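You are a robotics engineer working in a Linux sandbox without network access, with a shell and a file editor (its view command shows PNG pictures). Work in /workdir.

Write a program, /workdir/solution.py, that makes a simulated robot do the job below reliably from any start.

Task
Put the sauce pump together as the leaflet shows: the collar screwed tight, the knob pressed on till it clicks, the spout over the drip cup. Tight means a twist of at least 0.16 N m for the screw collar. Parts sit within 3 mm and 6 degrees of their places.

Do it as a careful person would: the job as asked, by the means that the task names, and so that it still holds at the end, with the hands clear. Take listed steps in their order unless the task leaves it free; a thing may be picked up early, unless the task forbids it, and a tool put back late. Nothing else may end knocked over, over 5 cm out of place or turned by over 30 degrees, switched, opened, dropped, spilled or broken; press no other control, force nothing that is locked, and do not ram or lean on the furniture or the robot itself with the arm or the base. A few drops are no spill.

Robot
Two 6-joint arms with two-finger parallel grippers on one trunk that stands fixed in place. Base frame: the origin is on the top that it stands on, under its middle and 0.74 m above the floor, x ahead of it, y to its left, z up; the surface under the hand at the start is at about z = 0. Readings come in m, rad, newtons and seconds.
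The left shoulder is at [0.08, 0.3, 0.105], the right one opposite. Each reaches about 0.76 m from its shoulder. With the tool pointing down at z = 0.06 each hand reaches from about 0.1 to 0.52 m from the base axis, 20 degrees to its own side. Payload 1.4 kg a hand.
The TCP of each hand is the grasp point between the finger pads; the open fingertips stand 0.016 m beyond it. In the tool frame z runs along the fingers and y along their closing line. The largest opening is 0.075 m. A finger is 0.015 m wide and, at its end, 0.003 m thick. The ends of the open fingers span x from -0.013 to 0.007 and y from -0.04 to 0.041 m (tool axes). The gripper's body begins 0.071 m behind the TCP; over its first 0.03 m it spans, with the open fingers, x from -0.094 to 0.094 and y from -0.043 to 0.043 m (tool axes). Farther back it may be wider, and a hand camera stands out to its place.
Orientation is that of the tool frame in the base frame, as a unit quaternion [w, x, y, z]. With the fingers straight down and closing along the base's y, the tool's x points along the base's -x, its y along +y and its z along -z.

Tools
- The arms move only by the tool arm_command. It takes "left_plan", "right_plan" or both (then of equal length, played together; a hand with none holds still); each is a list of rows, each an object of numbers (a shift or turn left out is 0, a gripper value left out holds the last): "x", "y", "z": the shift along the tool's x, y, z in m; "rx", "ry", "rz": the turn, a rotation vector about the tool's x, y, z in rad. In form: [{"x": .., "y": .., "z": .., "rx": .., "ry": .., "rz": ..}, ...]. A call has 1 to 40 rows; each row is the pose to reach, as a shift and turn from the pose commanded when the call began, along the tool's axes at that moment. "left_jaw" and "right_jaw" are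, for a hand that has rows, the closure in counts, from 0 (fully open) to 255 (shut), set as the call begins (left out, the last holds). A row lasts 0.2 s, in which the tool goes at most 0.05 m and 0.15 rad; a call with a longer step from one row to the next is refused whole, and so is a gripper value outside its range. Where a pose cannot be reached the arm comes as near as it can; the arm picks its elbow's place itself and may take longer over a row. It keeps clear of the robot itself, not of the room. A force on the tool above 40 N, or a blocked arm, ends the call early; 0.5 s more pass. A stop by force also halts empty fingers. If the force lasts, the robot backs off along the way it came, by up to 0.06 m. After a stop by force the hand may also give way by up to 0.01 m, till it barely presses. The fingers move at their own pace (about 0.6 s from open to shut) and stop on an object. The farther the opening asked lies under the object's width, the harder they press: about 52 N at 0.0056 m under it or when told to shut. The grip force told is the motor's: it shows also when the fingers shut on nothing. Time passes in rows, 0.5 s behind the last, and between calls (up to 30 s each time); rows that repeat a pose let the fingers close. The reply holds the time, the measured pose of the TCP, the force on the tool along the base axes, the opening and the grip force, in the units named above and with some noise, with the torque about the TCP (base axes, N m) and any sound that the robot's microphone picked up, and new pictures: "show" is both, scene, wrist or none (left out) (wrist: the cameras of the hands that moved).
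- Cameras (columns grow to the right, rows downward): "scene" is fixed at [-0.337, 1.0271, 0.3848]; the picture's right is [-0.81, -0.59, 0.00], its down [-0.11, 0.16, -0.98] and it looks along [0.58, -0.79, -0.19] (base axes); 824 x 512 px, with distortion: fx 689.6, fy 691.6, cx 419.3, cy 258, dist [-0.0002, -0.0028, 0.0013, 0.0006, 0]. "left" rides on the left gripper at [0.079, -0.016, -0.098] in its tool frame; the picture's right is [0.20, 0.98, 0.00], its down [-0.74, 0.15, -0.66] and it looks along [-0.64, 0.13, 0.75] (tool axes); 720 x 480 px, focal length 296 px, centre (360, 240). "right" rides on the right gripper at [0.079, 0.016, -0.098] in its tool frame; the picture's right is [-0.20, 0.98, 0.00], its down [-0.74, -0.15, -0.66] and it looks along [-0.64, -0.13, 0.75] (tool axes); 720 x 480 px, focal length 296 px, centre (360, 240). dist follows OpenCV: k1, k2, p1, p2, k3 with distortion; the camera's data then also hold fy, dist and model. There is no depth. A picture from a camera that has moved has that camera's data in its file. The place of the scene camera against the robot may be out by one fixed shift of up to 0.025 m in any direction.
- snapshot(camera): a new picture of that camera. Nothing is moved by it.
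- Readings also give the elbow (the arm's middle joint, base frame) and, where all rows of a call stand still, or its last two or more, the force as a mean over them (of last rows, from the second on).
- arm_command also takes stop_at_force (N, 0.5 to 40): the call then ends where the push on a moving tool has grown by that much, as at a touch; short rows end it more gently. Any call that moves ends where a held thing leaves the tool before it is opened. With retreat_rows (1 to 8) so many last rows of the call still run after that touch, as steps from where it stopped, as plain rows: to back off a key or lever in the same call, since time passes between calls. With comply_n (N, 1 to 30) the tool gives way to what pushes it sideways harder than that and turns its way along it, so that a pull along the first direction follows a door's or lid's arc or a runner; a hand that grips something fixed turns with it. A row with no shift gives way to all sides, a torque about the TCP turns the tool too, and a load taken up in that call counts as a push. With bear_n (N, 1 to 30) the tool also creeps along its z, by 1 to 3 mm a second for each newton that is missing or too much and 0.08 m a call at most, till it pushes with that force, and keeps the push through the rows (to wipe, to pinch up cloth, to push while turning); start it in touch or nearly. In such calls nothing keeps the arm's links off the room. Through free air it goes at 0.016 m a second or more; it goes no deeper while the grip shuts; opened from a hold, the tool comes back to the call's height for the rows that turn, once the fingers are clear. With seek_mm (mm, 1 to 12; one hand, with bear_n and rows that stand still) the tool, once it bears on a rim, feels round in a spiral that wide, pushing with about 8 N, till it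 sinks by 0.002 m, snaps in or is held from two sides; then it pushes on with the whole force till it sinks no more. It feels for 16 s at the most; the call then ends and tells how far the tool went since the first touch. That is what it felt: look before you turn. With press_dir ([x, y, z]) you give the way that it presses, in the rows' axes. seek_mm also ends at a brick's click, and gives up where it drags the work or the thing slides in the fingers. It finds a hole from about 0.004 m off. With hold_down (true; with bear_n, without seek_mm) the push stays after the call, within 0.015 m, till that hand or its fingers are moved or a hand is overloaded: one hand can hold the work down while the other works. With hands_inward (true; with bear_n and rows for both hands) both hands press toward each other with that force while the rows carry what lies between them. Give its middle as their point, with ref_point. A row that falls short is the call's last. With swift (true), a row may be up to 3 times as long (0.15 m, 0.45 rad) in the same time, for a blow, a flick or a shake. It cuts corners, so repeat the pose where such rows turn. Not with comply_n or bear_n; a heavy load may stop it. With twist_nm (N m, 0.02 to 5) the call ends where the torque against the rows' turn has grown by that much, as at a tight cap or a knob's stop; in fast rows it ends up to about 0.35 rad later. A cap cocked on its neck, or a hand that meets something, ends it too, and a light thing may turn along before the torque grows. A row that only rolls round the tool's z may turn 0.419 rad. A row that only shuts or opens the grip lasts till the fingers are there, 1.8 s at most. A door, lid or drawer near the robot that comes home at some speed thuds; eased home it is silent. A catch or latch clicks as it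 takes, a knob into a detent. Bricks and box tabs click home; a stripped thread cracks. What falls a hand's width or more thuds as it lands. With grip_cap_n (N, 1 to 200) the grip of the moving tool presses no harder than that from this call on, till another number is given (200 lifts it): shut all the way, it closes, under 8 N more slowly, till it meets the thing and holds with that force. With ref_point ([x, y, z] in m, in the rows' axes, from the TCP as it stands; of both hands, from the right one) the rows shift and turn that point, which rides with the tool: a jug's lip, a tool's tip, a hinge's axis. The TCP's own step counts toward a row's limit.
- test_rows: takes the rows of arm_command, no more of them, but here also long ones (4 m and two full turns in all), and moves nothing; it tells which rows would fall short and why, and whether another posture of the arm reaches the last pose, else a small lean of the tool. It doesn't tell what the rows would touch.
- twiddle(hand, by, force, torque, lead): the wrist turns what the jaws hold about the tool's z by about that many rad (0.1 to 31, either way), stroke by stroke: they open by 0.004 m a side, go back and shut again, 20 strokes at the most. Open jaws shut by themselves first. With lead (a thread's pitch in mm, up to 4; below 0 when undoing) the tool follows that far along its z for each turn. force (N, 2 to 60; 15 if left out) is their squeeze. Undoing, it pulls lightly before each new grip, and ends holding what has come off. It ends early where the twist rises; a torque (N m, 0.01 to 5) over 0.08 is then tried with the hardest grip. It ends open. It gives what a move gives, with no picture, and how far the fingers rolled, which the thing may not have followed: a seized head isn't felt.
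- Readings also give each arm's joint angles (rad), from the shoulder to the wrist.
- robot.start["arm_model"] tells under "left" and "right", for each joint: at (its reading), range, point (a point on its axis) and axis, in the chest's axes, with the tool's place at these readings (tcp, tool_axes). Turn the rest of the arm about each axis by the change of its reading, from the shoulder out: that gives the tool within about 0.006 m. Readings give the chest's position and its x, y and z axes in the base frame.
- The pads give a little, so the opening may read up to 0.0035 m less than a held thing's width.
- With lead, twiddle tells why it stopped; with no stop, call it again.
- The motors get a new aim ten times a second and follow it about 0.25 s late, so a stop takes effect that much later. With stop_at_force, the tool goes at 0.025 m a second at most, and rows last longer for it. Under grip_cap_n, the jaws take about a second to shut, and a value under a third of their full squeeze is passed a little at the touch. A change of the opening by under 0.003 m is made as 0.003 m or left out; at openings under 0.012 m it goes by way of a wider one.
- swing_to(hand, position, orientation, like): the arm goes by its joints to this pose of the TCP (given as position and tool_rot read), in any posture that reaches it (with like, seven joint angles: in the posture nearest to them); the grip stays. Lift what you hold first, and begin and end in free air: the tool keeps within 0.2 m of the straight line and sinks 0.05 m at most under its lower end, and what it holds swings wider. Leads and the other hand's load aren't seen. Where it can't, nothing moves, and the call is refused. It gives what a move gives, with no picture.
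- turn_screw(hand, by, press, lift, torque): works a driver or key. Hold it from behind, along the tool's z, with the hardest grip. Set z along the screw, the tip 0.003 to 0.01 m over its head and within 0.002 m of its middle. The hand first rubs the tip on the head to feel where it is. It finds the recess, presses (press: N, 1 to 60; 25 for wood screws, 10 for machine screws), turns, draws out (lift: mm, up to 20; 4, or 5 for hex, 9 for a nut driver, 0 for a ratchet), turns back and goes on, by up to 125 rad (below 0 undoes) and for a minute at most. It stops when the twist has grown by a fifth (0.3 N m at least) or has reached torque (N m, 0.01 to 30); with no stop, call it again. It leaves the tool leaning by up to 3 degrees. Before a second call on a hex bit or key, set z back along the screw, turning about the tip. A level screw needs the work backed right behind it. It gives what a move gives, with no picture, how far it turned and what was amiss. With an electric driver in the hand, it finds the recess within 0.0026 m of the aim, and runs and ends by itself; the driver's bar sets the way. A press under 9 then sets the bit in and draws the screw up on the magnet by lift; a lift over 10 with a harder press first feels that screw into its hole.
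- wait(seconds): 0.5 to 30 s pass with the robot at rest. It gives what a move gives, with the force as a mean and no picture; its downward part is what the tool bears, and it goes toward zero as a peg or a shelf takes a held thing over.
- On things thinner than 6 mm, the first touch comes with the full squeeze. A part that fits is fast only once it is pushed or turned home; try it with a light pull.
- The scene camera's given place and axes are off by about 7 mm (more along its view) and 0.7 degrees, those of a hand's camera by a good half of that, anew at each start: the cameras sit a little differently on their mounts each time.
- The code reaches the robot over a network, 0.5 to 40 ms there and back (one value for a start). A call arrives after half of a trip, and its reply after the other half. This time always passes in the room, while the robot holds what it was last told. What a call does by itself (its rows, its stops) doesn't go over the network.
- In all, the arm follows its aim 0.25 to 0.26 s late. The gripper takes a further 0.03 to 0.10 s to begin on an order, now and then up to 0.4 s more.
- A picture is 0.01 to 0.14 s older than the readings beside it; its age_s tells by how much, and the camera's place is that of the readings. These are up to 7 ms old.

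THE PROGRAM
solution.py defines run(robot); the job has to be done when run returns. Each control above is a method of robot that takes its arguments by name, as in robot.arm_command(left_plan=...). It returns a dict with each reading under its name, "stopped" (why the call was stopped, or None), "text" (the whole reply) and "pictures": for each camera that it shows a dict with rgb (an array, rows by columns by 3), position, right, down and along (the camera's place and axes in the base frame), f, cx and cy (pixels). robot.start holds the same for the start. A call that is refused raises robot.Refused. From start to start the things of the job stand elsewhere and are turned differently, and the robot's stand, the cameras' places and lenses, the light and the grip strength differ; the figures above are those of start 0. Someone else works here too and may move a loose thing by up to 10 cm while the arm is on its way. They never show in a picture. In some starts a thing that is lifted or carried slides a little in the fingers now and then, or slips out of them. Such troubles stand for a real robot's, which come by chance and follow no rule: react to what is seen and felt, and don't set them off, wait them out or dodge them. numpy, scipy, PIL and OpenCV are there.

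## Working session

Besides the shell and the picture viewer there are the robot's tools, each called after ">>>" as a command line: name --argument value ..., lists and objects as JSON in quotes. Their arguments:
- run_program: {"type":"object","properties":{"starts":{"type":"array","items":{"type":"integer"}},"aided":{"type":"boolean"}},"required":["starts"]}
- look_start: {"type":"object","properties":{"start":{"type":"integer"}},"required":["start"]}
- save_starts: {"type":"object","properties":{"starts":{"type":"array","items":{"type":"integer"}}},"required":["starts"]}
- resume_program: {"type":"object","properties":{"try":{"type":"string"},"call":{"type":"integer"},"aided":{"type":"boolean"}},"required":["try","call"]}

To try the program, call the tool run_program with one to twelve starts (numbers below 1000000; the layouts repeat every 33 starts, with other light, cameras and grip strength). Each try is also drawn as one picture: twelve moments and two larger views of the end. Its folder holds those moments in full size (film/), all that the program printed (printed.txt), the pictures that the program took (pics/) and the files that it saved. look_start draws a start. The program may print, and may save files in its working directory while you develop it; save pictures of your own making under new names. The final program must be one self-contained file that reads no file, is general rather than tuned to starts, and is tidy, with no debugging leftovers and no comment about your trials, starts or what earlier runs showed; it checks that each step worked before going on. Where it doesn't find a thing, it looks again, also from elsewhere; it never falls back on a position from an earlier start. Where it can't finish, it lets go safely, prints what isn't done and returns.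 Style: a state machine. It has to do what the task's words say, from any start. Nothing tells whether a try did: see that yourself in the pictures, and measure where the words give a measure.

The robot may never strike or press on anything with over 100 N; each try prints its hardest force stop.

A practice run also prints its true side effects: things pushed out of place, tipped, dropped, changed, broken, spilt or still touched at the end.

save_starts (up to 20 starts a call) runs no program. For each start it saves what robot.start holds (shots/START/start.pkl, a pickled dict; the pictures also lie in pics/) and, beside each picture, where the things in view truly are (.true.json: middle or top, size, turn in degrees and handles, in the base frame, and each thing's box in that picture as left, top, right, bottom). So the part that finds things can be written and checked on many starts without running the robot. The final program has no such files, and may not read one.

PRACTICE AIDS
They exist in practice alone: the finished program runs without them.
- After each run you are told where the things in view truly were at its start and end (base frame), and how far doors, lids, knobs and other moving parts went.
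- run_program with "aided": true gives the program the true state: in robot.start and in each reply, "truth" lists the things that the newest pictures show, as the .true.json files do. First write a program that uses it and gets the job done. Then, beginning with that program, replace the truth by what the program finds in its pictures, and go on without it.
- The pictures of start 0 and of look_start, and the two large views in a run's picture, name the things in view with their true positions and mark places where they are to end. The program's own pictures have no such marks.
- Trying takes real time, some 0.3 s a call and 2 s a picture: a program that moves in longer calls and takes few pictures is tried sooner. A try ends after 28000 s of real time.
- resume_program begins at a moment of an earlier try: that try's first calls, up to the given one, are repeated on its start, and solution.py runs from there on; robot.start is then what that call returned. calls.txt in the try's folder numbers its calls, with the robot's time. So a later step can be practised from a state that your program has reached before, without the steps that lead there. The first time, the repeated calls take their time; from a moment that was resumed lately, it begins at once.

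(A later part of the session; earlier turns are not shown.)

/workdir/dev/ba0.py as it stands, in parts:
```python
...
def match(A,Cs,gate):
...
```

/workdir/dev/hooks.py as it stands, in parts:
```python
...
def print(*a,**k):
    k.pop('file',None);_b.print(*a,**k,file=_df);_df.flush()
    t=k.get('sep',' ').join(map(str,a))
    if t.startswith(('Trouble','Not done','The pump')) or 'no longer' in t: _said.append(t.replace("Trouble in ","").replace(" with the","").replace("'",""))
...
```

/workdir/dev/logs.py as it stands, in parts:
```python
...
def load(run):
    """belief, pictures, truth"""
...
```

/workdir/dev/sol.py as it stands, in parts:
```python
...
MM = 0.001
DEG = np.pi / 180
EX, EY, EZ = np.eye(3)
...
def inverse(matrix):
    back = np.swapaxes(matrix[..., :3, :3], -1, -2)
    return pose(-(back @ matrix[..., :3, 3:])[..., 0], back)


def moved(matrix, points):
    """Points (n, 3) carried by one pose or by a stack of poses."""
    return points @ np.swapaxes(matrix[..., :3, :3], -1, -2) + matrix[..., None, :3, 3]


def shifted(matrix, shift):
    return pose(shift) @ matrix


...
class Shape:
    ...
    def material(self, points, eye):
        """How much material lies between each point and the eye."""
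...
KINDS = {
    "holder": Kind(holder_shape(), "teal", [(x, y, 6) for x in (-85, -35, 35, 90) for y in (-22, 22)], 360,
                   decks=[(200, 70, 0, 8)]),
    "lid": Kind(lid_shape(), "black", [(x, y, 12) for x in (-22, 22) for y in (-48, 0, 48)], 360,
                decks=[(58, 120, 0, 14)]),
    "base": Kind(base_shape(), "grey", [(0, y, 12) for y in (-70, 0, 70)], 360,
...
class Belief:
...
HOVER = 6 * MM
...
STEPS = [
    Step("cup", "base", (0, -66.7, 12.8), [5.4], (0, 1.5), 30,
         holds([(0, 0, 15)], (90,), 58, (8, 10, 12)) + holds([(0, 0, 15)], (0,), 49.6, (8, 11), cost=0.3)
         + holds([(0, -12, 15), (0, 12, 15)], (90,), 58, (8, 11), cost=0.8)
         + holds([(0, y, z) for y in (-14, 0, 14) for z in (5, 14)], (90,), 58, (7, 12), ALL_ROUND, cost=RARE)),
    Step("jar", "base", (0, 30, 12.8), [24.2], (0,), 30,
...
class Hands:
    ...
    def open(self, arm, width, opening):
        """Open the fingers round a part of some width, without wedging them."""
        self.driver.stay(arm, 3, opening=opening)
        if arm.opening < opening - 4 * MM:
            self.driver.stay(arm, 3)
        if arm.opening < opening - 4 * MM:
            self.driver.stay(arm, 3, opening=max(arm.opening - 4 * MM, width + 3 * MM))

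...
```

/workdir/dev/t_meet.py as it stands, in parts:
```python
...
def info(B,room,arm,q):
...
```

```bash
cd /workdir/dev; cat src/e_belief.py
```

```text
# ---------------------------------------------------------------------------
# Belief: one Kalman filter over the errors of both arms and the poses of all things.
# ---------------------------------------------------------------------------

OFFSETS, PLAY, MOUNT, FOOT = (slice(k, k + 6) for k in (0, 6, 12, 18))
STATES = 24 * len(SIDES) + 6 * len(KINDS)
PLAY_SPREAD = np.array([2.2, 1.6, 2.2, 2.2, 2.0, 2.0]) * 1e-3
ERROR_SPREAD = np.r_[np.array([0.6, 0.6, 0.7, 2.5, 2, 2.5]) * DEG, PLAY_SPREAD, np.array([2.4, 2, 4.5]) * MM,
                     [0.33 * DEG] * 3, np.array([15, 5, 4]) * MM, np.array([0.25, 0.4, 0.01]) * DEG]
SAG = np.r_[np.array([0, 0.45, 0.65]) * DEG, np.zeros(17), 1.5 * MM, 0, -DEG, 0]
TURNS = 30
CLOSE = 0.23
DRIFT_PER_RADIAN = np.array([0.6, 0.8, 0.8, 1.6, 1.6, 1.2]) * 1e-3


def spread(shift, turn_degrees):
    """The covariance of a step, from its spreads in millimetres and degrees."""
    return np.diag(np.r_[np.broadcast_to(shift, 3) * MM, np.broadcast_to(turn_degrees, 3) * DEG] ** 2)


def carried(place, doubt):
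    """A doubt given along a carrier's axes, along those of a thing at some place on it."""
    matrix = adjoint(inverse(place))
    return matrix @ doubt @ matrix.T


def tool_reading(reply, side):
    w, x, y, z = reply[f"{side}_tool_rot"]
    return pose(reply[f"{side}_position"], Rotation.from_quat([x, y, z, w]).as_matrix())


class Arm:
    """An arm's readings, and the errors that part them from where it truly is."""

    def __init__(self, side, first, start):
        self.side, self.chain, self.states = side, Chain(side), np.arange(first, first + 24)
        self.error, self.palm = SAG.copy(), palm_shape(SIDES[side])
        self.offsets = self.error[OFFSETS]
        self.mount = inverse(tool_reading(start, side)) @ camera_pose(start["pictures"][side])
        self.read(start)
        self.aim, self.aim_known, self.sag, self.sides = self.reading, False, np.zeros(6), np.zeros(6)

    def read(self, reply):
        self.reading = self.chain.joints(tool_reading(reply, self.side))
        self.opening = reply[f"{self.side}_opening"]

    def foot(self):
        return nudged(pose(self.chain.root), self.error[FOOT]) @ pose(-self.chain.root)

    def true_mount(self):
        return nudged(self.mount, self.error[MOUNT])

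    def tool_at(self, q):
        return self.foot() @ self.chain.forward(q)

    def camera_at(self, q):
        return self.tool_at(q) @ self.true_mount()

    def joints_for(self, tool):
        return self.chain.joints(inverse(self.foot()) @ tool)

    def room(self, q):
        """How far the joint that is nearest to its end is from it, both truly and as read."""
        return np.minimum(joint_room(q), joint_room(q - self.offsets))

    def ease(self, q):
        """The room that postures leave to the joints' ends, to the stretched elbow and to the wrist's dead points."""
        others = np.minimum((q[..., 2] - 0.6) / 2.5, 1.3 - np.abs(q[..., 4] - np.pi / 2))
        return np.minimum(self.room(q), np.nan_to_num(others))

    def joints(self):
        return self.reading + self.offsets + self.error[PLAY]

    def world(self):
        return self.tool_at(self.joints())

    def twist(self, q=None, camera=False):
        """How the states move the tool or the camera."""
        q = self.joints() if q is None else q
        matrix = np.zeros((6, STATES))
        matrix[:, self.states[OFFSETS]] = matrix[:, self.states[PLAY]] = adjoint(self.foot()) @ self.chain.twists(q)
        matrix[:, self.states[FOOT]] = adjoint(self.foot() @ pose(self.chain.root))
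        if camera:
            matrix[:, self.states[MOUNT]] = adjoint(self.camera_at(q))
        return matrix

    def pieces(self, opening):
        """The hand's shapes and their poses in the tool frame."""
        return [(self.palm, np.eye(4))] + [(shape, pose(sign * opening / 2 * EY)) for sign, shape in FINGERS.items()]


class Body:
    """A thing and its pose on what carries it: the table (None), another thing or a hand."""

    def __init__(self, name, shape, states=(), kind=None):
        self.name, self.shape, self.states, self.kind = name, shape, np.array(states, int), kind
        self.carrier = self.pose = self.detail = None
        self.misses, self.turn_votes, self.fallen, self.fast, self.doubted = 0, 0.0, False, False, []

    def world(self):
        return self.pose if self.carrier is None else self.carrier.world() @ self.pose

    def twist(self):
        matrix = np.zeros((6, STATES)) if self.carrier is None else self.carrier.twist()
        matrix[:, self.states] = adjoint(self.world())[:, :len(self.states)]
        return matrix

    def known(self):
        return self.pose is not None and (not isinstance(self.carrier, Body) or self.carrier.known())

    def rests(self):
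        return self.kind.rests[:None if self.fallen or self.name == "spring" else 1]

    def root(self):
        """What a thing is put together with."""
        return self.carrier.root() if isinstance(self.carrier, Body) and self.carrier.name != "holder" else self

    def doubts(self):
        """How often it has already been in doubt whether a small thing lies as it now seems to."""
        ends, small = self.ends(), not len(self.kind.decks)
        return small * sum(np.linalg.norm(others - ends, axis=1).max() < 0.015 for others in self.doubted)

    def ends(self):
        return moved(self.world(), self.shape.middle + np.outer((-0.02, 0.02), EZ))

    def rests_on(self, other):
        return self.carrier is other or (isinstance(self.carrier, Body) and self.carrier.rests_on(other))


def middle_of(body):
    return moved(body.world(), body.shape.middle[None])[0]


class Edges:
    """The visible edge points of a shape in a picture, and how a step of the shape moves them."""

    def __init__(self, picture, camera, shape, place, screens, spacing=2.5):
        relative = inverse(camera) @ place
        points, there = shape.outline(inverse(relative)[:3, 3])
        local = moved(relative, points)
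        pixels = picture.project(local)
        keep = np.flatnonzero(there & (local[:, 2] > 0.04) & picture.inside(pixels, 5))
        cells = (pixels[keep] / spacing).astype(int) @ [1, 1000] + 1000000 * shape.runs[keep].astype(int)
        keep = keep[np.unique(cells, return_index=True)[1]]
        if shape is not picture.arm.palm:
            keep = keep[picture.hand[pixels[keep, 1].astype(int), pixels[keep, 0].astype(int)] != 1]
        material = np.zeros(len(keep))
        for other, where in [(shape, place)] + screens:
            back = inverse(where)
            targets, eye = moved(back @ place, points[keep]), (back @ camera)[:3, 3]
            ways = unit(targets - eye)
            near = np.linalg.norm(np.cross(other.middle - eye, ways), axis=1) < other.reach
            if near.any():
                material[near] += other.material(targets[near], eye)
        keep = keep[material < shape.slacks[keep]]
        local, tangents = local[keep], shape.tangents[keep] @ relative[:3, :3].T
        flat = local[:, :2] / local[:, 2:]
        self.pixels, self.count = pixels[keep], len(keep)
        self.normals = unit((tangents[:, :2] - flat * tangents[:, 2:])[:, ::-1] * [1, -1])
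        pull = np.c_[self.normals, -(self.normals * flat).sum(1)] * picture.focal / local[:, 2:] @ relative[:3, :3]
        self.jacobian = np.c_[pull, np.cross(points[keep], pull)]

    def weights(self):
        """Edges that lie too near to another to be told apart count little."""
        apart = self.pixels[:, None] - self.pixels
        across = np.abs((apart * self.normals[:, None]).sum(2))
        beside = (across > 0.5) & (across < 2.5) & ((apart ** 2).sum(2) < 10)
        return np.where((beside & (np.abs(self.normals @ self.normals.T) > 0.9)).any(1), 0.15, 1.0)


class Fit:
    """A shape fitted to one picture, within a given doubt of where it was thought to be."""

    def __init__(self, picture, camera, shape, place, screens, doubt):
        self.step, self.count, self.quality = np.zeros(6), 0, 0.0
        self.information, self.pull = np.zeros((6, 6)), np.zeros(6)
        root = np.linalg.cholesky(doubt + spread(0.01, 0.01))
        for attempt in range(3):
            start = self.step
            edges = Edges(picture, camera, shape, nudged(place, start), screens)
            if edges.count < 8:
                self.count = 0
                return
            vague = np.percentile(np.linalg.norm(edges.jacobian @ root, axis=1), 80) if attempt == 0 else 0.0
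            offsets, beliefs = picture.peaks(edges.pixels, edges.normals, int(np.clip(3 * vague + 3, 6, 26)))
            offsets = offsets + (edges.jacobian @ start)[:, None]
            if vague > 0.9:
                self.step = self.search(edges.jacobian, offsets, beliefs, root, vague)
            self.settle(edges, offsets, beliefs, root)
            if np.abs(edges.jacobian @ (self.step - start)).mean() < 1.2:
                break

    @staticmethod
    def search(jacobian, offsets, beliefs, root, vague):
        """The step that lays most points on edges, by sampling ever more narrowly."""
        some = slice(None, None, len(jacobian) // 110 + 1)
        moves, offsets, beliefs = (np.float32(a[some]) for a in (jacobian @ root, offsets, beliefs))
        random, mean, width = np.random.default_rng(0), np.zeros(6), 1.2 * np.eye(6)
        for tolerance in np.geomspace(np.clip(vague, 2.5, 5), 1.8, 3 if vague < 2.5 else 6):
            tries = np.float32(mean + random.normal(size=(260, 6)) @ width.T)
            misses = (offsets - (tries @ moves.T)[..., None]) / np.float32(tolerance)
            scores = (beliefs * np.maximum(1 - misses ** 2, 0)).max(2).sum(1) - 0.8 * (tries ** 2).sum(1)
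            best = tries[np.argsort(-scores)[:16]]
            mean, width = best[:8].mean(0), np.linalg.cholesky(1.3 * np.cov(best.T) + 1e-3 * np.eye(6))
        return root @ mean

    def settle(self, edges, offsets, beliefs, root):
        jacobian, weights, prior = edges.jacobian, edges.weights(), np.linalg.inv(root @ root.T)
        for width in (1.3, 1.3, 1.0, 1.0, 0.8, 0.8, 0.7):
            misses = offsets - (jacobian @ self.step)[:, None]
            shares = beliefs * np.exp(-0.5 * (misses / width) ** 2)
            total = shares.sum(1) + 1e-9
            weighted = jacobian.T * (weights * total / (total + 0.15))
            self.information, self.pull = weighted @ jacobian, weighted @ ((shares * offsets).sum(1) / total)
            self.step = np.linalg.solve(self.information + prior, self.pull)
        hits = [(beliefs * np.exp(-0.5 * ((misses + aside) / 0.9) ** 2)).max(1) @ weights / weights.sum()
                for aside in (0, -4.5, -2.8, 2.8, 4.5)]
        self.count, self.quality = weights.sum(), hits[0] - np.mean(hits[1:])


class Belief:
    def __init__(self, start):
        self.arms = {side: Arm(side, 24 * k, start) for k, side in enumerate(SIDES)}
        self.bodies = {name: Body(name, kind.shape, 48 + 6 * k + np.arange(6), kind)
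                       for k, (name, kind) in enumerate(KINDS.items())}
        self.covariance = np.diag(np.r_[ERROR_SPREAD, ERROR_SPREAD, np.zeros(STATES - 48)] ** 2)
        for arm in self.arms.values():
            at_tool, as_read = adjoint(inverse(arm.world())) @ arm.twist(), np.diag([(4 * MM) ** -2] * 3 + [0] * 3)
            miss = step_between(arm.world(), arm.chain.forward(arm.reading))
            self.fuse(at_tool, as_read, as_read @ miss, np.zeros((6, 6)))

    def known(self):
        return [body for body in self.bodies.values() if body.known()]

    def other(self, arm):
        return next(each for each in self.arms.values() if each is not arm)

    def held(self, arm):
        return next((body for body in self.known() if body.carrier is arm), None)

    def saved(self):
        return (self.covariance.copy(), [arm.error.copy() for arm in self.arms.values()],
                [(body.carrier, body.pose) for body in self.bodies.values()])

    def restore(self, saved):
        self.covariance = saved[0].copy()
        for arm, error in zip(self.arms.values(), saved[1]):
            arm.error[:] = error
        for body, (carrier, place) in zip(self.bodies.values(), saved[2]):
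            body.carrier, body.pose = carrier, place

    def reset(self, states, covariance):
        self.covariance[states], self.covariance[:, states] = 0, 0
        self.covariance[np.ix_(states, states)] = covariance

    def put(self, body, carrier, place, doubt):
        """Say anew where a thing is on its carrier."""
        body.carrier, body.pose, body.detail, body.misses, body.turn_votes = carrier, place, None, 0, 0.0
        self.reset(body.states, doubt)

    @staticmethod
    def forget(body):
        body.doubted.append(body.ends())
        body.pose = None

    def loosen(self, body, doubt):
        self.covariance[np.ix_(body.states, body.states)] += doubt

    def hand_over(self, body, carrier):
        """A thing stays where it is, but from now on it rides on another carrier."""
        change, place = np.eye(STATES), body.world()
        change[body.states] = self.doubt(body, 0 if carrier is None else carrier.twist())[0]
        body.carrier, body.pose = carrier, place if carrier is None else inverse(carrier.world()) @ place
        self.covariance = change @ self.covariance @ change.T

    def centre(self, body, point):
        """The fingers have shut on a thing: a point of it has come to lie midway between them."""
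        across = body.pose[1, :3]
        self.loosen(body, carried(body.pose, spread([0.5, 2.5, 0.2], [1.0, 1.5, 0.7])))
        row = np.r_[across, np.cross(point, across)] / (0.25 * MM)
        self.fuse(np.eye(STATES)[body.states], np.outer(row, row),
                  -row * moved(body.pose, point[None])[0, 1] / (0.25 * MM), np.zeros((6, 6)))

    def fade(self, states, kept, doubt):
        self.covariance[states] *= kept
        self.covariance[:, states] *= kept
        self.covariance[np.ix_(states, states)] += (1 - kept ** 2) * doubt

    def jolted(self, body, seat, play, kept=0.7):
        """A seated part may have moved within its play."""
        body.pose = nudged(seat, kept * step_between(seat, body.pose))
        self.fade(body.states, kept, play)

    def stirred(self, arm, travel=0.0, kept=0.0):
        """An arm has moved: its joints lie anew in their play, and it bends a little differently."""
        arm.error[PLAY] *= kept
        self.fade(arm.states[PLAY], kept, np.diag(PLAY_SPREAD ** 2))
        self.covariance[arm.states[OFFSETS], arm.states[OFFSETS]] += DRIFT_PER_RADIAN ** 2 * travel

    def shift(self, step):
        for arm in self.arms.values():
            arm.error += step[arm.states]
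        for body in self.known():
            body.pose = nudged(body.pose, step[body.states])

    def fuse(self, matrix, information, pull, noise):
        """Take in what was measured of matrix @ states, given in information form."""
        reach = self.covariance @ matrix.T
        gain = reach @ np.linalg.inv(np.eye(6) + information @ (matrix @ reach + noise))
        self.shift(gain @ pull)
        self.covariance -= gain @ information @ reach.T
        self.covariance = (self.covariance + self.covariance.T) / 2

    def doubt(self, body, other_twist):
        """The covariance of a thing's pose against something else, along the thing's own axes."""
        matrix = adjoint(inverse(body.world())) @ (body.twist() - other_twist)
        return matrix, matrix @ self.covariance @ matrix.T

    def screens(self, picture, tool, without):
        """All that may hide a thing in this picture."""
        return ([(body.shape, body.world()) for body in self.known() if body is not without]
                + [(shape, tool @ place) for shape, place in picture.arm.pieces(picture.opening)])

    def fit(self, picture, body, leeway=None, plain=False):
        """Fit one thing to a picture of the arm's present posture, and learn from it if it is there.

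        Leeway is a further doubt, which is granted where the thing fits much better for it.
        """
        arm = picture.arm
        camera, place = arm.camera_at(arm.joints()), body.world()
        matrix, doubt = self.doubt(body, arm.twist(camera=True))
        sight = body.shape.middle - (inverse(place) @ camera)[:3, 3]
        detailed = not plain and body.detail is not None and np.linalg.norm(sight) < CLOSE
        roughness = body.kind.roughness if body.kind and not detailed else 0.3
        noise = spread(roughness, 0.1 + roughness / 4 + 15 * detailed * EZ)
        noise[:3, :3] += 0.004 ** 2 * np.outer(sight, sight)
        scene = picture, camera, body.detail if detailed else body.shape, place, self.screens(picture, arm.world(), body)
        fit, granted, enough = Fit(*scene, doubt + noise), 0.0, 0.1 if detailed else good_quality(body.name)
        if leeway is not None:
            other = Fit(*scene, doubt + noise + leeway)
            surprise = other.step @ np.linalg.solve(doubt + noise, other.step)
            if other.count >= 20 and other.quality > 1.25 * fit.quality + 0.05 and (surprise > 16 or fit.quality < enough):
                fit, granted = other, leeway
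        fit.good = fit.count >= 12 and fit.quality > enough
        if detailed and not fit.good and body.carrier is None:
            return self.fit(picture, body, leeway, plain=True)
        body.misses = 0 if fit.good else body.misses + (fit.count > 50 and fit.quality < 0.07)
        if fit.good:
            self.loosen(body, granted)
            self.fuse(matrix, fit.information, fit.pull, noise)
        return fit

    def find_turn(self, picture, body):
        """Find at which turn about its axis a thing's mark has best fitted the pictures. Tells whether that is news."""
        arm, yaws = picture.arm, np.arange(TURNS) / TURNS * (body.kind.period or 2 * np.pi)
        camera, screens, votes = arm.camera_at(arm.joints()), self.screens(picture, arm.world(), body), np.zeros(TURNS)
        if not body.kind.period and np.linalg.norm(middle_of(body) - camera[:3, 3]) > CLOSE:
            return False
        for k, yaw in enumerate(yaws):
            edges = Edges(picture, camera, body.kind.mark, body.world() @ upright(0, 0, 0, yaw), screens, 1.5)
            if edges.count >= 3:
                offsets, beliefs = picture.peaks(edges.pixels, edges.normals, 3)
                votes[k] = ((beliefs * np.exp(-0.5 * (offsets / 1.2) ** 2)).max(1) - 0.15).sum()
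        body.turn_votes = votes = 0.7 * body.turn_votes + votes
        best, detail = votes.argmax(), body.detail
        if votes[best] < 3:
            return False
        if not body.kind.period:
            body.detail = coil_shape(yaws[best])
            return body.detail is not detail
        if votes[best] < 1.3 * votes[[-1, 0, 1]].max() + 1:
            return False
        spin, change = upright(0, 0, 0, wrapped(yaws[best], body.kind.period)), np.eye(STATES)
        change[np.ix_(body.states, body.states)] = adjoint(inverse(spin))
        body.pose, body.turn_votes = body.pose @ spin, np.roll(votes, -best)
        self.covariance = change @ self.covariance @ change.T
        self.loosen(body, spread(0, [0, 0, 3]))
        return True

    def prefer(self, picture, body, changes):
        """Change a thing's pose by one of some changes if it then fits a picture clearly better. Tells whether it does."""
        arm, places = picture.arm, body.world() @ np.array([np.eye(4), *changes])
        camera, screens = arm.camera_at(arm.joints()), self.screens(picture, arm.world(), body)
        fits = [Fit(picture, camera, body.shape, place, screens, spread(2.5, 3)) for place in places]
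        merits = [max(fit.count * (fit.quality - 0.22), 0) for fit in fits]
        best = np.argmax(merits)
        change = inverse(body.world()) @ nudged(places[best], fits[best].step)
        better = merits[best] > 1.05 * merits[0] + 5 and np.linalg.norm(change[:3, 3]) > 4 * MM
        if better:
            self.put(body, body.carrier, body.pose @ change, spread(3, 4))
        return better

    def review(self, picture, body, leeway=None):
        """Fit a thing to a picture that was taken earlier, from another posture."""
        arm, reading = picture.arm, picture.arm.reading
        self.stirred(arm, 0.05)
        arm.reading = picture.reading
        fit = self.fit(picture, body, leeway)
        arm.reading = reading
        self.stirred(arm)
        return fit

    def observe_fingers(self, picture):
        """The wide open fingers show how the camera sits on the hand."""
        fingers = Body("fingers", picture.arm.palm)
        fingers.carrier, fingers.pose = picture.arm, np.eye(4)
        return self.fit(picture, fingers)

    def calibrate(self, pictures):
        """Find the arms' errors from the spots that pairs of pictures have in common."""
        features, pairs = [picture.features() for picture in pictures], []
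        for i, j in itertools.combinations(range(len(pictures)), 2):
            (rays_i, looks_i), (rays_j, looks_j) = features[i], features[j]
            if min(len(rays_i), len(rays_j)) < 8 or pictures[i].camera()[:3, 2] @ pictures[j].camera()[:3, 2] < 0.4:
                continue
            alike = looks_i @ looks_j.T
            partners, rows = alike.argmax(1), np.arange(len(alike))
            second, first = np.partition(alike, -2, axis=1)[:, -2:].T
            sure = (alike.argmax(0)[partners] == rows) & (first > 0.9) & (1 - first < 0.6 * (1 - second))
            if sure.sum() >= 8:
                pairs.append((i, j, rays_i[sure], rays_j[partners[sure]]))
        prior, total = np.linalg.inv(self.covariance[:48, :48]), np.zeros(48)
        for width in (25, 25, 12, 12, 6, 6, 3, 3, 1.5, 1.5, 1, 1):
            cameras = [picture.camera() for picture in pictures]
            twists = [p.arm.twist(p.reading + p.arm.offsets, camera=True)[:, :48] for p in pictures]
            information, pull = prior.copy(), -prior @ total
            for i, j, rays_i, rays_j in pairs:
                a, b = rays_i @ cameras[i][:3, :3].T, rays_j @ cameras[j][:3, :3].T
                line = cameras[j][:3, 3] - cameras[i][:3, 3]
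                normal, both = np.cross(line, a), np.cross(a, b)
                scale = pictures[i].focal / np.sqrt((normal ** 2 + np.cross(line, b) ** 2).sum(1) + 1e-5)
                misses = (normal * b).sum(1) * scale
                jacobian = np.c_[both, np.cross(cameras[j][:3, 3], both) + np.cross(b, normal)] * scale[:, None]
                weighted = jacobian.T / (1 + (misses / width) ** 2) ** 2 / width ** 2
                plays = np.c_[twists[i][:, pictures[i].arm.states[PLAY]], twists[j][:, pictures[j].arm.states[PLAY]]]
                damping = np.linalg.inv(np.eye(6) + weighted @ jacobian @ (plays * 6e-5 @ plays.T))
                matrix = twists[j] - twists[i]
                matrix[:, [*range(6, 12), *range(30, 36)]] = 0
                information += matrix.T @ damping @ weighted @ jacobian @ matrix
                pull -= matrix.T @ damping @ weighted @ misses
            step = np.linalg.solve(information, pull)
            total += step
            self.shift(np.r_[step, np.zeros(STATES - 48)])
        self.covariance[:48, :48] = np.linalg.inv(prior + (information - prior) / 3)


def good_quality(name):
    return {"spring": 0.17, "base": 0.2, "spout": 0.2, "plunger": 0.22, "barrel": 0.22}.get(name, 0.25)
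```

```bash
cd /workdir/dev; export OMP_NUM_THREADS=1; grep -n "core" src/*.py | head; sed -n '/^class Kind/,/^def /p' src/c_models.py | head -50; cat t_vis.py; cat t_al.py; cat ed.py
```

```text
src/c_models.py:207:    colour: its colour class. core: points of it that show this colour from all sides (mm).
src/c_models.py:213:    def __init__(self, shape, colour, core, period, falls=(), decks=(), roughness=0.1, mark=None):
src/c_models.py:214:        self.shape, self.mark, self.colour, self.core = shape, mark, colour, np.array(core, float) * MM
src/e_belief.py:202:            scores = (beliefs * np.maximum(1 - misses ** 2, 0)).max(2).sum(1) - 0.8 * (tries ** 2).sum(1)
src/e_belief.py:203:            best = tries[np.argsort(-scores)[:16]]
src/f_search.py:147:        """The most likely poses of a thing on a top of some height, with their scores."""
src/f_search.py:149:        (points, ways, weights), core = template(kind, rest_number), moved(rest, kind.core)
src/f_search.py:159:        for z in np.unique(core[:, 2].round(4)):
src/f_search.py:160:            some, share = core[:, 2].round(4) == z, 0.25 if kind.colour in ("grey", "pale") else 0.8
src/f_search.py:165:            terms.append((votes[None], core[some], core[some], np.full(some.sum(), share / len(core))))
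class Kind:
    """What is known of a thing beforehand.

    colour: its colour class. core: points of it that show this colour from all sides (mm).
    period: the turn about z after which it is the same again, 0 for a round thing.
    falls: its sides on which it may lie after a fall. decks: its own flat tops (width, length, y, z).
    roughness: how far off a fit of its shape may be (mm). mark: edges that show its turn only from close by.
    """

    def __init__(self, shape, colour, core, period, falls=(), decks=(), roughness=0.1, mark=None):
        self.shape, self.mark, self.colour, self.core = shape, mark, colour, np.array(core, float) * MM
        self.period, self.decks, self.roughness = period * DEG, np.array(decks, float) * MM, roughness
        self.rests = [STANDING] + [resting(shape, down) for down in falls]


KINDS = {
    "holder": Kind(holder_shape(), "teal", [(x, y, 6) for x in (-85, -35, 35, 90) for y in (-22, 22)], 360,
                   decks=[(200, 70, 0, 8)]),
    "lid": Kind(lid_shape(), "black", [(x, y, 12) for x in (-22, 22) for y in (-48, 0, 48)], 360,
                decks=[(58, 120, 0, 14)]),
    "base": Kind(base_shape(), "grey", [(0, y, 12) for y in (-70, 0, 70)], 360,
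                 decks=[(110, 210, 0, 12), (68, 60, -66.7, 18.2), (68, 130, 30, 37)]),
    "leaflet": Kind(leaflet_shape(), "printed", [(x, z * 0.577 - 97, z) for x in range(-175, 180, 25) for z in (45, 125)],
                    360, roughness=5.0),
    "knob": Kind(knob_shape(), "red", [(12, 0, 22), (-12, 0, 22), (0, 12, 22), (0, -12, 22)], 0,
                 [(0, 1, -0.5), SIDE, TOP]),
    "ring": Kind(bush_shape(12.9, 13.5, 0), "yellow", [(8, 0, 9), (-8, 0, 9), (0, 8, 9), (0, -8, 9)], 0, [SIDE]),
    "ball": Kind(ball_shape(), "red", [(0, 0, 8)], 0),
    "cup": Kind(cup_shape(), "black", [(x, y, 10) for x in (-19, 19) for y in (-15, 15)], 180, [SIDE, TOP]),
    "collar": Kind(bush_shape(21, 17.4, 10.8), "black", [(12, 0, 12), (-12, 0, 12), (0, 12, 12), (0, -12, 12)], 0,
                   [SIDE, TOP]),
    "jar": Kind(jar_shape(), "pale", [(0, y, 50) for y in (-40, 0, 40)], 180),
    "spout": Kind(spout_shape(), "grey", [(0, 0, 88), (0, -32, 132)], 360, [(1, 0, 0.17), (-1, 0, 0.17)]),
    "barrel": Kind(barrel_shape(), "grey", [(0, 0, 20), (0, 0, 60)], 90, [(0, 1, -0.1)], mark=key_shape()),
    "plunger": Kind(plunger_shape(), "grey", [(0, 0, 7), (0, 0, 40), (0, 0, 70)], 0, [(0, 1, 0.1)]),
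    "spring": Kind(spring_shape(), "wiry", [(0, 0, z) for z in (8, 23, 39, 54)], 0, [SIDE], roughness=0.8,
                   mark=coil_shape(0)),
}
SOCKET = np.array([75.4, 10.2, 8]) * MM


import glob,re,numpy as np,sys,collections
for part in sys.argv[2:]:
  for f in sorted(glob.glob('/workdir/runs/%s_start*/dbg.txt'%sys.argv[1])):
    L=open(f).read().split('\n');name=None;k=0
    for k,l in enumerate(L):
        m=re.match(r'  (\w+) (left|right) cost (\S+) tilt (\d+) relay (\w+)',l)
        if m: name=m[1];info=m
        if l.endswith(' insert') and name==part and info[5]=='False':
            j=k+1;n=0;first=None;prev=''
            while j<len(L) and L[j].startswith('  '):
                if L[j].startswith('   to') and prev.startswith('   align'): n+=1;first=first or prev
                prev=L[j];j+=1
            if first: print(f.split('/')[-2].replace('_start',':'),part,info[2][0],info[4],'n',n,'OK ' if not L[j].startswith('Trouble') else 'BAD',re.sub(r'.*\] \S+ ','',first)[:85]);break
from logs import *
rows=[]
for d in sorted(glob.glob('/workdir/runs/02[89]_start*')):
    run=os.path.basename(d);L=read(run);f=open(d+'/looks.pkl','rb');looks={}
    while True:
        try: x=pickle.load(f);looks[x[0]]=(x[1],x[3][3][list(SIDES).index(x[1])])
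        except EOFError: break
    for n in sorted(looks):
        if n+2 in looks and looks[n][0]==looks[n+2][0] and L[n+1][0]=='arm_command' and 'stop_at_force' not in L[n+1][1]:
            (r0,_,a0,s0,d0),(r1,_,a1,s1,d1)=looks[n][1],looks[n+2][1]
            if np.abs(a1-a0).max()<.03 and (d0==d1).all(): rows.append(np.r_[a1-a0,r1-r0,d0,a0-r0,r0,int(run[9:]),n,len(L[n+1][1][looks[n][0]+'_plan'])])
X=np.array(rows);np.save('al.npy',X);print(X.shape)
for j in range(6):
    da,dr,s=X[:,j]*1e3,X[:,6+j]*1e3,X[:,12+j]
    print(j,'std da %.1f dr %.1f slope %.2f resid %.1f'%(da.std(),dr.std(),(da@dr)/(da@da),(dr-da).std()),end=' | ')
    for lo,hi in ((-30,-4),(-4,-2),(-2,-.7),(-.7,.7),(.7,2),(2,4),(4,30)):
        m=(da*s>lo)&(da*s<=hi)
        if m.sum()>2: print('%.1f>%.1f(%.1f)'%((da*s)[m].mean(),(dr*s)[m].mean(),(dr-da)[m].std()),end=' ')
    print()
def edit(name,*pairs):
    """(old,new) or ((from,upto),new)"""
    p=f'/workdir/dev/src/{name}.py';s=open(p).read()
    for a,b in pairs:
        if isinstance(a,tuple):
            i=s.index(a[0]);j=s.index(a[1],i) if a[1] else len(s);s=s[:i]+b+s[j:]
        else:
            assert s.count(a)==1,(name,a,s.count(a));s=s.replace(a,b)
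    open(p,'w').write(s)
```

```bash
cd /workdir/dev; export OMP_NUM_THREADS=1; cat src/d_picture.py | sed -n 1,75p; cat src/b_shape.py | sed -n '/^class Shape/,$p'
```

```text
# ---------------------------------------------------------------------------
# Pictures and the edges in them.
# ---------------------------------------------------------------------------

OPPONENTS = np.array([[0.3, 0.5, 0.2], [1.2, 0.6, -1.8], [1.2, -1.2, 0.0]], np.float32)
COLOURS = ("red", "yellow", "teal", "black", "grey", "pale")


def sample(image, places):
    """The image at places (n, m, 2), interpolated."""
    return cv2.remap(image, places.astype(np.float32), None, cv2.INTER_LINEAR, borderMode=cv2.BORDER_REPLICATE)


class Picture:
    """One picture of a hand's camera, with the readings of its moment."""

    def __init__(self, data, arm):
        self.rgb = np.ascontiguousarray(data["rgb"][..., :3])
        self.focal = float(data["f"])
        self.centre = np.array([data["cx"], data["cy"]], float) - 0.5
        self.size = np.array(self.rgb.shape[1::-1])
        self.arm, self.opening, self.unexplained = arm, arm.opening, None
        self.reading = arm.chain.joints(camera_pose(data) @ inverse(arm.mount))

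    def project(self, local):
        return local[..., :2] / np.maximum(local[..., 2:], 1e-3) * self.focal + self.centre

    def inside(self, pixels, border=3):
        return ((pixels >= border) & (pixels <= self.size - 1 - border)).all(-1)

    def camera(self):
        return self.arm.camera_at(self.reading + self.arm.offsets)

    def cover(self, camera, placed_shapes):
        """The pixels that some shapes take up."""
        mask = np.zeros(self.rgb.shape[:2], np.uint8)
        for shape, place in placed_shapes:
            for hull in shape.hulls:
                local = moved(inverse(camera) @ place, hull)
                if (local[:, 2] > 0.01).any():
                    pixels = self.project(np.maximum(local, [-9, -9, 0.01]))
                    cv2.fillConvexPoly(mask, cv2.convexHull(np.rint(pixels).astype(np.int32)), 1)
        return mask

    def hand(self):
        """Where the camera sees its own hand."""
        mask = self.cover(self.arm.true_mount(), self.arm.pieces(self.opening))
        return cv2.dilate(mask, np.ones((7, 7), np.uint8)) + cv2.erode(mask, np.ones((7, 7), np.uint8))

    @functools.lru_cache(maxsize=2)
    def gradients(self):
        """The gradients of the light's strength and colour, in units of the picture's own grain."""
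        level = np.maximum(np.median(self.rgb[:180:4, ::4].reshape(-1, 3), axis=0), 30).astype(np.float32)
        tones = cv2.transform((self.rgb / level) ** 2, OPPONENTS)
        fine = np.dstack([cv2.GaussianBlur(tones[..., c], (0, 0), blur) for c, blur in enumerate((0.6, 1.0, 1.0))])
        fine -= cv2.GaussianBlur(tones, (0, 0), 3.5)
        around = 3.2 * np.sqrt(cv2.blur(cv2.blur(tones[..., :1], (15, 15)), (15, 15))[..., None].clip(0) + 0.05)
        gx, gy = (cv2.Scharr(fine, -1, dx, 1 - dx, scale=1 / 32) / around for dx in (1, 0))
        grain = np.percentile(np.abs(gx[:180:2, ::3]).reshape(-1, 3), 35, axis=0) * 2.2
        grain = np.maximum(np.maximum(grain, 0.7 * grain[0]), 0.0012).astype(np.float32)
        return gx / grain, gy / grain

    def peaks(self, pixels, normals, reach):
        """The edges that cross each normal within reach: offsets and beliefs, both (n, m)."""
        offsets = np.arange(-reach - 1, reach + 1.01, 0.5)
        along = normals[:, None, ::-1] * [1, -1]
        places = pixels[:, None] + offsets[:, None] * normals[:, None]
        gx, gy = (sum(sample(g, places + k * along) for k in (-1.3, 0, 1.3)) / 3 for g in self.gradients())
        nx, ny = normals.astype(np.float32).T[..., None, None]
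        across = np.linalg.norm(gx * nx + gy * ny, axis=2)
        askew = np.linalg.norm(gx * ny - gy * nx, axis=2)
        across = cv2.GaussianBlur(across, (3, 1), 0)
        before, here, after = across[:, :-2], across[:, 1:-1], across[:, 2:]
        strongest = cv2.dilate(across, np.ones((1, 11), np.uint8))[:, 1:-1] + 1e-6
class Shape:
    """A rigid body. It is drawn in millimetres and answers in metres."""

    def __init__(self):
        self._solids, self._edges, self.hulls = [], [], []

    def solid(self, corners, sign=1):
        """The convex hull of some corners; with sign -1 it is a hole in the other solids."""
        corners = np.asarray(corners, float) * MM
        hull = ConvexHull(corners)
        self._solids.append((hull.equations[np.unique(hull.equations.round(6) + 0.0, axis=0, return_index=True)[1]], sign))
        self.hulls.append(corners[hull.vertices])

    def edge(self, points, tangents, radius=0.0, slack=0.6, facing=np.zeros(3)):
        """Edge points. With a radius they are the axis of a rod, whose two outlines are the edges.

        With facing, only that quarter of the rod is there: it is a rounded edge.
        """
        for signed in ((radius, -radius) if radius else (0.0,)):
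            extra = np.tile([signed * MM, slack * MM, len(self._edges)], (len(points), 1))
            self._edges.append(np.c_[np.asarray(points) * MM, unit(np.asarray(tangents, float)),
                                     np.broadcast_to(unit(facing), (len(points), 3)), extra])

    def line(self, a, b, radius=0.0, trim=1.0, slack=0.6, facing=np.zeros(3)):
        a, b = np.array(a, float), np.array(b, float)
        length = np.linalg.norm(b - a)
        count = int(length / 1.5 + 0.37)
        if count:
            part = (trim + (np.arange(count) + 0.5) / count * (length - 2 * trim)) / length
            self.edge(a + part[:, None] * (b - a), np.tile(b - a, (count, 1)), radius, slack, facing)

    def loop(self, width, length, z, x=0.0, y=0.0, corner=0.0, blunt=0.0, up=1, sign=1, slack=0.6):
        """A level edge round a rectangle with round corners. It may be blunt, and then faces up or down."""
        middle, half = np.array([x, y, z - up * blunt]), np.array([width / 2 - corner, length / 2 - corner, 0])
        reach = corner - sign * blunt
        count = int(reach * 1.05 + 0.37)
        for quarter in range(4):
            out, on = about(EZ, quarter * np.pi / 2)[:, :2].T
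            self.line(middle + half * (out - on) + reach * out, middle + half * (out + on) + reach * out, blunt,
                      0.0 if corner else 1.0, slack, (sign * out + up * EZ) * blunt)
            if count > 0:
                ways = about(EZ, (np.arange(count) + 0.5) / count * np.pi / 2) @ out
                self.edge(middle + half * (out + on) + reach * ways, np.cross(EZ, ways), blunt, slack,
                          (sign * ways + up * EZ) * blunt)

    def box(self, width, length, low, high, x=0.0, y=0.0, sign=1, corner=0.0, blunt=(0.0, 0.0), edges="low high side"):
        """An upright box or, with sign -1, a hole. Its upright edges and its two ends may be rounded."""
        half, corners = np.array([width / 2 - corner, length / 2 - corner, 0]), []
        ways = about(EZ, np.arange(16) * np.pi / 8)[:, :, 0]
        for name, z, up, round_off in (("low", low, -1, blunt[0]), ("high", high, 1, blunt[1])):
            rims = [corner * ways + (z - up * round_off) * EZ, (corner - round_off) * ways + z * EZ] if sign > 0 else [
                1.02 * corner * ways + z * EZ]
            corners += [rim + half * (i, j, 0) + (x, y, 0) for rim in rims for i in (-1, 1) for j in (-1, 1)]
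            if name in edges:
                self.loop(width, length, z, x, y, corner, round_off, up, sign, 0.6 + round_off * (sign < 0))
        self.solid(np.concatenate(corners), sign)
        ways = np.array([(i, j, 0) for i in (-1, 1) for j in (-1, 1)] if half.any() else [(0, 0, 0)])
        for way in ways if "side" in edges else ():
            foot = half * way + (x, y, 0)
            self.line(foot + (low + blunt[0]) * EZ, foot + (high - blunt[1]) * EZ, corner, 0.5, facing=way * corner)

    def cylinder(self, radius, low, high, x=0.0, y=0.0, **options):
        self.box(2 * radius, 2 * radius, low, high, x, y, corner=radius, **options)

    def pipe(self, path, radius):
        """A round pipe along a path in the plane x = 0."""
        path = np.array(path, float)
        angle = np.arange(8) * np.pi / 4
        for a, b in zip(path, path[1:]):
            ring = 0.95 * radius * (np.outer(np.cos(angle), EX) + np.outer(np.sin(angle), np.cross(unit(b - a), EX)))
            self.solid(np.r_[a + ring, b + ring])
            self.line(a, b, radius=radius, trim=0.0, slack=1.5)

    def done(self):
        self.planes = np.concatenate([planes for planes, _ in self._solids])
        self.firsts = np.cumsum([0] + [len(planes) for planes, _ in self._solids[:-1]])
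        self.signs = np.array([sign for _, sign in self._solids])
        table = np.concatenate(self._edges) if self._edges else np.zeros((0, 12))
        self.points, self.tangents, self.facings = table[:, :3], table[:, 3:6], table[:, 6:9]
        self.radii, self.slacks, self.runs = table[:, 9:].T
        corners = np.concatenate(self.hulls)
        self.low, self.high = corners.min(0), corners.max(0)
        self.middle = (self.low + self.high) / 2
        self.reach = np.linalg.norm(corners - self.middle, axis=1).max()
        return self

    def outline(self, eye):
        """The edge points as seen from eye, in the shape's frame, and which of them are there."""
        sight, radii = eye - self.points, self.radii[:, None]
        sight -= (sight * self.tangents).sum(1, keepdims=True) * self.tangents
        distance = np.linalg.norm(sight, axis=1, keepdims=True) + 1e-9
        lean = np.clip(np.abs(radii) / distance, 0, 1)
        aside = np.cross(self.tangents, sight / distance) * np.sqrt(1 - lean ** 2)
        normals = np.sign(radii) * aside + lean * sight / distance
        return self.points + np.abs(radii) * normals, ((normals - 0.707 * self.facings) * self.facings).sum(1) >= 0

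    def material(self, points, eye):
        """How much material lies between each point and the eye."""
        way = eye - points
        rate = way @ self.planes[:, :3].T
        rate[rate == 0] = 1e-12
        cross = -(points @ self.planes[:, :3].T + self.planes[:, 3]) / rate
        enter = np.maximum.reduceat(np.where(rate < 0, cross, 0), self.firsts, axis=1).clip(0, 1)
        leave = np.minimum.reduceat(np.where(rate > 0, cross, 1), self.firsts, axis=1).clip(0, 1)
        return np.maximum(leave - enter, 0) @ self.signs * np.linalg.norm(way, axis=1)

    def distance(self, points):
        """A lower bound of each point's distance from the shape, its holes taken as filled."""
        each = np.maximum.reduceat(points @ self.planes[:, :3].T + self.planes[:, 3], self.firsts, axis=1)
        return each[:, self.signs > 0].min(1)
```

```bash
cd /workdir/dev; export OMP_NUM_THREADS=1; cat > t_bl.py <<'E'
from logs import *
B=Belief(pickle.load(open('/workdir/shots/0/start.pkl','rb')));arm=B.arms['left']
for name in ('jar','lid','cup'):
    st=[s for s in STEPS if s.name==name][0];shape=KINDS[name].shape;car=KINDS[st.carrier].shape
    pts=car.points[::len(car.points)//60];print(name,len(pts))
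    out=[]
    for g,c in zip(st.grips,st.costs):
        if c>=2: continue
        r=[]
        for tw in st.twins:
            place=shifted(st.seat,(st.gates[0]+HOVER)*EZ)@tw
            cam=g@arm.mount;p=moved(inverse(place),pts);l=moved(inverse(cam),p)
            px=l[:,:2]/l[:,2:]*296;ins=(np.abs(px)<[350,230]).all(1)&(l[:,2]>0)
            r.append(((shape.material(p,cam[:3,3])<MM)&ins).mean())
        out.append((tuple((g[:3,3]/MM).round()[1:]),round(np.arctan2(g[1,2],-g[2,2])/DEG),int(np.sign(g[1,0])),np.round(r,2)))
    import itertools
    for k,v in itertools.groupby(out,key=lambda o:(o[0] if name=='jar' else 0,o[2])):
        v=list(v)[::2]
        if name=='jar' or 1: print(k,' '.join('%d:%s'%(o[1],'/'.join('%.2f'%x for x in o[3])) for o in v[:8]))
E
python t_bl.py 2>&1 | cut -c1-220 | head -24; python t_vis.py '02[5689]' jar | cut -c1-110
```

```text
jar 61
((np.float64(0.0), np.float64(80.0)), -1) -45:0.11/0.26 -30:0.25/0.11 -15:0.11/0.18 0:0.21/0.21 15:0.07/0.03 30:0.03/0.03 45:0.00/0.02 60:0.00/0.00
((np.float64(-20.0), np.float64(65.0)), -1) -45:0.10/0.11 -30:0.31/0.11 -15:0.36/0.28 0:0.30/0.26 15:0.25/0.21 30:0.10/0.16 45:0.03/0.11 60:0.00/0.08
((np.float64(-20.0), np.float64(88.0)), -1) -45:0.21/0.11 -30:0.33/0.11 -15:0.39/0.28 0:0.30/0.30 15:0.16/0.16 30:0.05/0.08 45:0.02/0.08 60:0.00/0.03
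((np.float64(0.0), np.float64(65.0)), -1) -45:0.10/0.21 -30:0.16/0.11 -15:0.08/0.15 0:0.20/0.18 15:0.08/0.03 30:0.03/0.03 45:0.02/0.05 60:0.00/0.02
((np.float64(0.0), np.float64(88.0)), -1) -45:0.11/0.26 -30:0.30/0.11 -15:0.16/0.18 0:0.21/0.20 15:0.07/0.03 30:0.03/0.03 45:0.00/0.02 60:0.00/0.00
((np.float64(20.0), np.float64(65.0)), -1) -45:0.10/0.31 -30:0.07/0.11 -15:0.07/0.10 0:0.02/0.05 15:0.00/0.00 30:0.02/0.00 45:0.00/0.00 60:0.00/0.00
((np.float64(20.0), np.float64(88.0)), -1) -45:0.11/0.33 -30:0.08/0.16 -15:0.08/0.10 0:0.03/0.10 15:0.00/0.00 30:0.00/0.00 45:0.00/0.00 60:0.00/0.00
lid 61
(0, -1) -45:0.03 -30:0.13 -15:0.13 0:0.34 15:0.23 30:0.23 45:0.38 60:0.62
(0, 1) 45:0.13 30:0.05 15:0.05 0:0.33 -15:0.31 -30:0.26 -45:0.36 -60:0.64
cup 61
(0, -1) -45:0.57/0.54 -30:0.70/0.48 -15:0.87/0.44 0:0.82/0.43 15:0.77/0.41 30:0.70/0.41 45:0.44/0.48 60:0.70/0.61
(0, 0) 0:0.84/0.69 0:0.85/0.72 0:0.85/0.74 0:0.82/0.69 0:0.77/0.69 0:0.70/0.69 0:0.64/0.69 0:0.82/0.77
(0, -1) -45:0.51/0.62 -30:0.66/0.54 -15:0.87/0.46 0:0.82/0.43 15:0.79/0.43 30:0.69/0.44 45:0.49/0.51 60:0.70/0.67
025:48 jar l 15 n 1 OK  jar0.43/340 bas0.49/84 hol0.47/374 lid0.55/297 hold 0.41/0.42
025:49 jar l 22 n 1 OK  jar0.43/302 bas0.57/29 hol0.49/411 lid0.71/315 bal0.39/17 hold 0.42/0.42
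025:50 jar l 15 n 1 OK  jar0.43/334 bas0.57/110 hol0.54/199 lid0.53/254 plu0.59/138 bal0.45/38 hold 0.41/0.43
025:51 jar l 45 n 1 OK  jar0.64/149 bas0.72/46 hol0.44/190 lid0.60/342 hold 0.56/0.57
025:53 jar l 30 n 1 OK  jar0.57/290 bas0.78/55 hol0.43/117 bar0.48/317 hold 0.54/0.54
025:54 jar l 8 n 1 OK  jar0.45/368 bas0.40/261 hol0.41/442 lid0.42/454 plu0.42/47 hold 0.42/0.44
025:55 jar r 15 n 1 OK  jar0.54/322 bas0.43/100 lid0.62/398 col0.64/38 kno0.41/83 hold 0.51/0.52
026:56 jar l 15 n 1 OK  jar0.41/302 bas0.41/37 plu0.53/159 spr0.39/30 col0.43/77 hold 0.38/0.38
026:57 jar l 30 n 1 OK  jar0.56/269 bas0.44/232 lid0.56/26 spr0.22/101 hold 0.52/0.52
026:59 jar l 8 n 1 OK  jar0.44/277 bas0.34/319 hold 0.41/0.41
026:60 jar l 15 n 1 OK  jar0.26/279 lid0.53/160 bal0.50/36 hold 0.25/0.25
026:61 jar r 8 n 1 OK  jar0.57/360 bas0.40/161 col0.53/60 hold 0.54/0.55
026:62 jar l 15 n 1 OK  jar0.42/361 bas0.51/101 hol0.52/434 hold 0.40/0.41
026:63 jar r 23 n 1 OK  jar0.44/298 bas0.17/27 hol0.50/270 hold 0.41/0.41
026:64 jar l 23 n 1 OK  jar0.45/294 bas0.63/74 hol0.49/277 spr0.26/79 hold 0.41/0.43
028:72 jar l 15 n 1 OK  jar0.44/365 bas0.48/166 hol0.50/101 bar0.41/343 bal0.58/24 hold 0.42/0.42
028:80 jar l 8 n 1 OK  jar0.51/284 bas0.50/386 cup0.39/61 bal0.36/34 hold 0.46/0.48
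028:87 jar l 15 n 1 OK  jar0.43/315 bas0.57/34 hol0.48/388 lid0.48/504 plu0.50/40 hold 0.41/0.41
028:92 jar l 7 n 1 OK  jar0.45/280 bas0.39/312 hold 0.43/0.43
028:93 jar l 0 n 1 OK  jar0.31/303 kno0.43/30 hold 0.29/0.32
028:94 jar r 15 n 1 OK  jar0.49/330 bas0.33/142 col0.43/41 hold 0.46/0.49
028:96 jar r 23 n 1 OK  jar0.51/295 bas0.46/37 hol0.50/303 hold 0.47/0.48
029:100 jar l 15 n 1 OK  jar0.41/326 bas0.55/66 hol0.51/248 lid0.56/390 col0.47/55 bal0.48/9 hold 0.38/0.38
029:101 jar l 8 n 1 OK  jar0.48/334 bas0.48/163 hol0.49/431 lid0.47/233 hold 0.45/0.45
029:103 jar l 8 n 1 OK  jar0.61/352 bas0.31/264 bar0.57/125 hold 0.58/0.58
029:104 jar r 38 n 1 OK  jar0.63/237 bas0.42/154 lid0.57/181 bar0.56/239 hold 0.59/0.59
029:110 jar r 15 n 1 OK  jar0.39/326 bas0.61/31 bar0.44/9 hold 0.36/0.37
029:111 jar l 30 n 1 BAD jar0.51/310 bas0.06/23 hold 0.48/0.48
029:125 jar l 7 n 1 OK  jar0.42/308 bas0.38/331 hold 0.40/0.40
```

```bash
cd /workdir/dev; export OMP_NUM_THREADS=1; cat > t_ls.py <<'E'
import glob,re,sys
for f in sorted(glob.glob('/workdir/runs/%s_start*/dbg.txt'%sys.argv[1])):
    name=None;last=''
    for l in open(f):
        m=re.match(r'  (\w+) (left|right) cost (\S+) tilt (\d+) relay (\w+)',l)
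        if m: name=m[1];info=m
        if l.startswith('   to'): last=l.split('[')[0].strip()
        if name==sys.argv[2] and l.startswith('   seated'): print(f.split('/')[-2].replace('_start',':'),info[2][0],info[4],last,re.sub(r'\s+',' ',l[10:].split(']')[0]))
E
python t_ls.py '02[5689]' lid; grep -n "lid_shape" -A8 src/c_models.py | head -14; cat resume.txt 2>/dev/null; sed -n 1,200p mk.py | head -80
```

```text
025:48 l 7 to 4.0: 4.2 [ 0.35 -0.28 -0.32 0.12 -0.09 -0.09
025:49 l 15 to 4.6: 4.2 [-0.32 0.12 0.05 -0.31 0.24 0.29
025:50 l 8 to 4.0: 7.1 [ 0.18 0.76 0.08 0.31 0.09 -0.62
025:51 r 15 to 4.0: 4.8 [ 0.55 0.32 -0.03 0.12 0.04 0.74
025:53 l 22 to 5.2: 5.7 [ 0.37 -0.01 0.26 0.03 -0.13 -0.1 
025:54 l 15 to 4.0: 7.1 [0.5 0.91 4.83 5.01 0.38 0.24
025:54 l 20 to 3.1: 6.2 [ 0.69 -0.65 -0.11 -1.05 -0.17 0.14
025:55 r 8 to 5.7: 5.4 [ 0.15 0.06 0.03 -0.03 0.01 -0.06
026:56 r 23 to 4.0: 6.1 [-0.36 -0.56 0.14 -0.18 0.03 0.07
026:57 l 8 to 3.2: 3.0 [ 0.39 0.31 -0.08 0.22 0.04 0.42
026:59 r 38 to 5.4: 4.9 [ 0.02 0.72 0.21 0. 0.09 -0.05
026:60 l 7 to 2.5: 3.5 [ 0.51 -0.11 -0.24 0.21 0.01 0.21
026:62 l 22 to 4.0: 6.1 [-0.15 0.47 0.11 0.13 0.05 0.27
026:63 r 15 to 4.0: 4.6 [-0.32 -0.11 0.07 0.37 0.06 -0.47
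026:64 l 8 to 4.0: 4.0 [ 0.07 0.02 -0.18 0.25 0.03 0.1 
028:72 l 23 to 4.0: 4.4 [-0.05 -0.06 0.13 -0.07 -0.11 0.55
028:80 l 15 to 4.3: 4.6 [ 0.94 0.29 -0.08 0.08 -0.04 -0. 
028:87 l 15 to 5.1: 5.6 [ 0.47 -0.13 0.02 0.05 0.03 -0.03
028:93 l 7 to 2.5: 3.4 [ 0.03 -0.17 -0.19 0.28 -0.04 0.15
028:94 r 15 to 4.0: 5.6 [ 0.04 -0.27 0.11 -0.11 0.05 -0.25
028:96 r 8 to 4.1: 4.5 [-0.49 -0.17 -0.01 0.29 -0.15 -0.21
029:100 r 30 to 1.4: 2.5 [-0.13 0.68 0.14 -0.05 0.31 -0.02
029:101 l 23 to 5.8: 5.9 [ 0.3 0.56 0.17 0.12 0. -0.09
029:103 l 7 to 4.0: 5.5 [-0.57 -0.33 0.05 -0.29 -0.07 0.21
029:104 r 23 to 4.0: 4.6 [-0.2 0.36 0.04 0.15 0.08 -0.26
029:110 l 38 to 4.0: 5.1 [-0.02 -0.34 -0.23 -0.18 0.1 -0.24
029:125 r 37 to 4.9: 4.1 [ 0.68 0.74 0.21 -0.11 -0.04 0.42
31:def lid_shape():
32-    shape = Shape()
33-    shape.box(58, 120, 8, 14)
34-    shape.box(49.7, 111.5, 0, 8, edges="low side")
35-    shape.box(34.8, 34.8, 0, 14, y=22, sign=-1, edges="low high")
36-    shape.box(17.7, 17.7, 0, 14, y=-34, sign=-1, edges="low high")
37-    return shape.done()
38-
39-
--
222:    "lid": Kind(lid_shape(), "black", [(x, y, 12) for x in (-22, 22) for y in (-48, 0, 48)], 360,
223-                decks=[(58, 120, 0, 14)]),
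224-    "base": Kind(base_shape(), "grey", [(0, y, 12) for y in (-70, 0, 70)], 360,
225-                 decks=[(110, 210, 0, 12), (68, 60, -66.7, 18.2), (68, 130, 30, 37)]),
import glob,sys
src=''.join(open(f).read() for f in sorted(glob.glob('/workdir/dev/src/*.py'))).rstrip()+'\n'
open('/workdir/dev/sol.py','w').write(src)
if len(sys.argv)>1:
    if sys.argv[1]=='final': src=''.join(l for l in src.splitlines(True) if not l.rstrip().endswith('# dbg'))
    tail='' if sys.argv[1]=='final' else "\n\nexec(open('/workdir/dev/hooks.py').read())\n"+''.join(open(f'/workdir/dev/{n}.py').read() for n in sys.argv[2:])
    open('/workdir/solution.py','w').write(src+tail)
```

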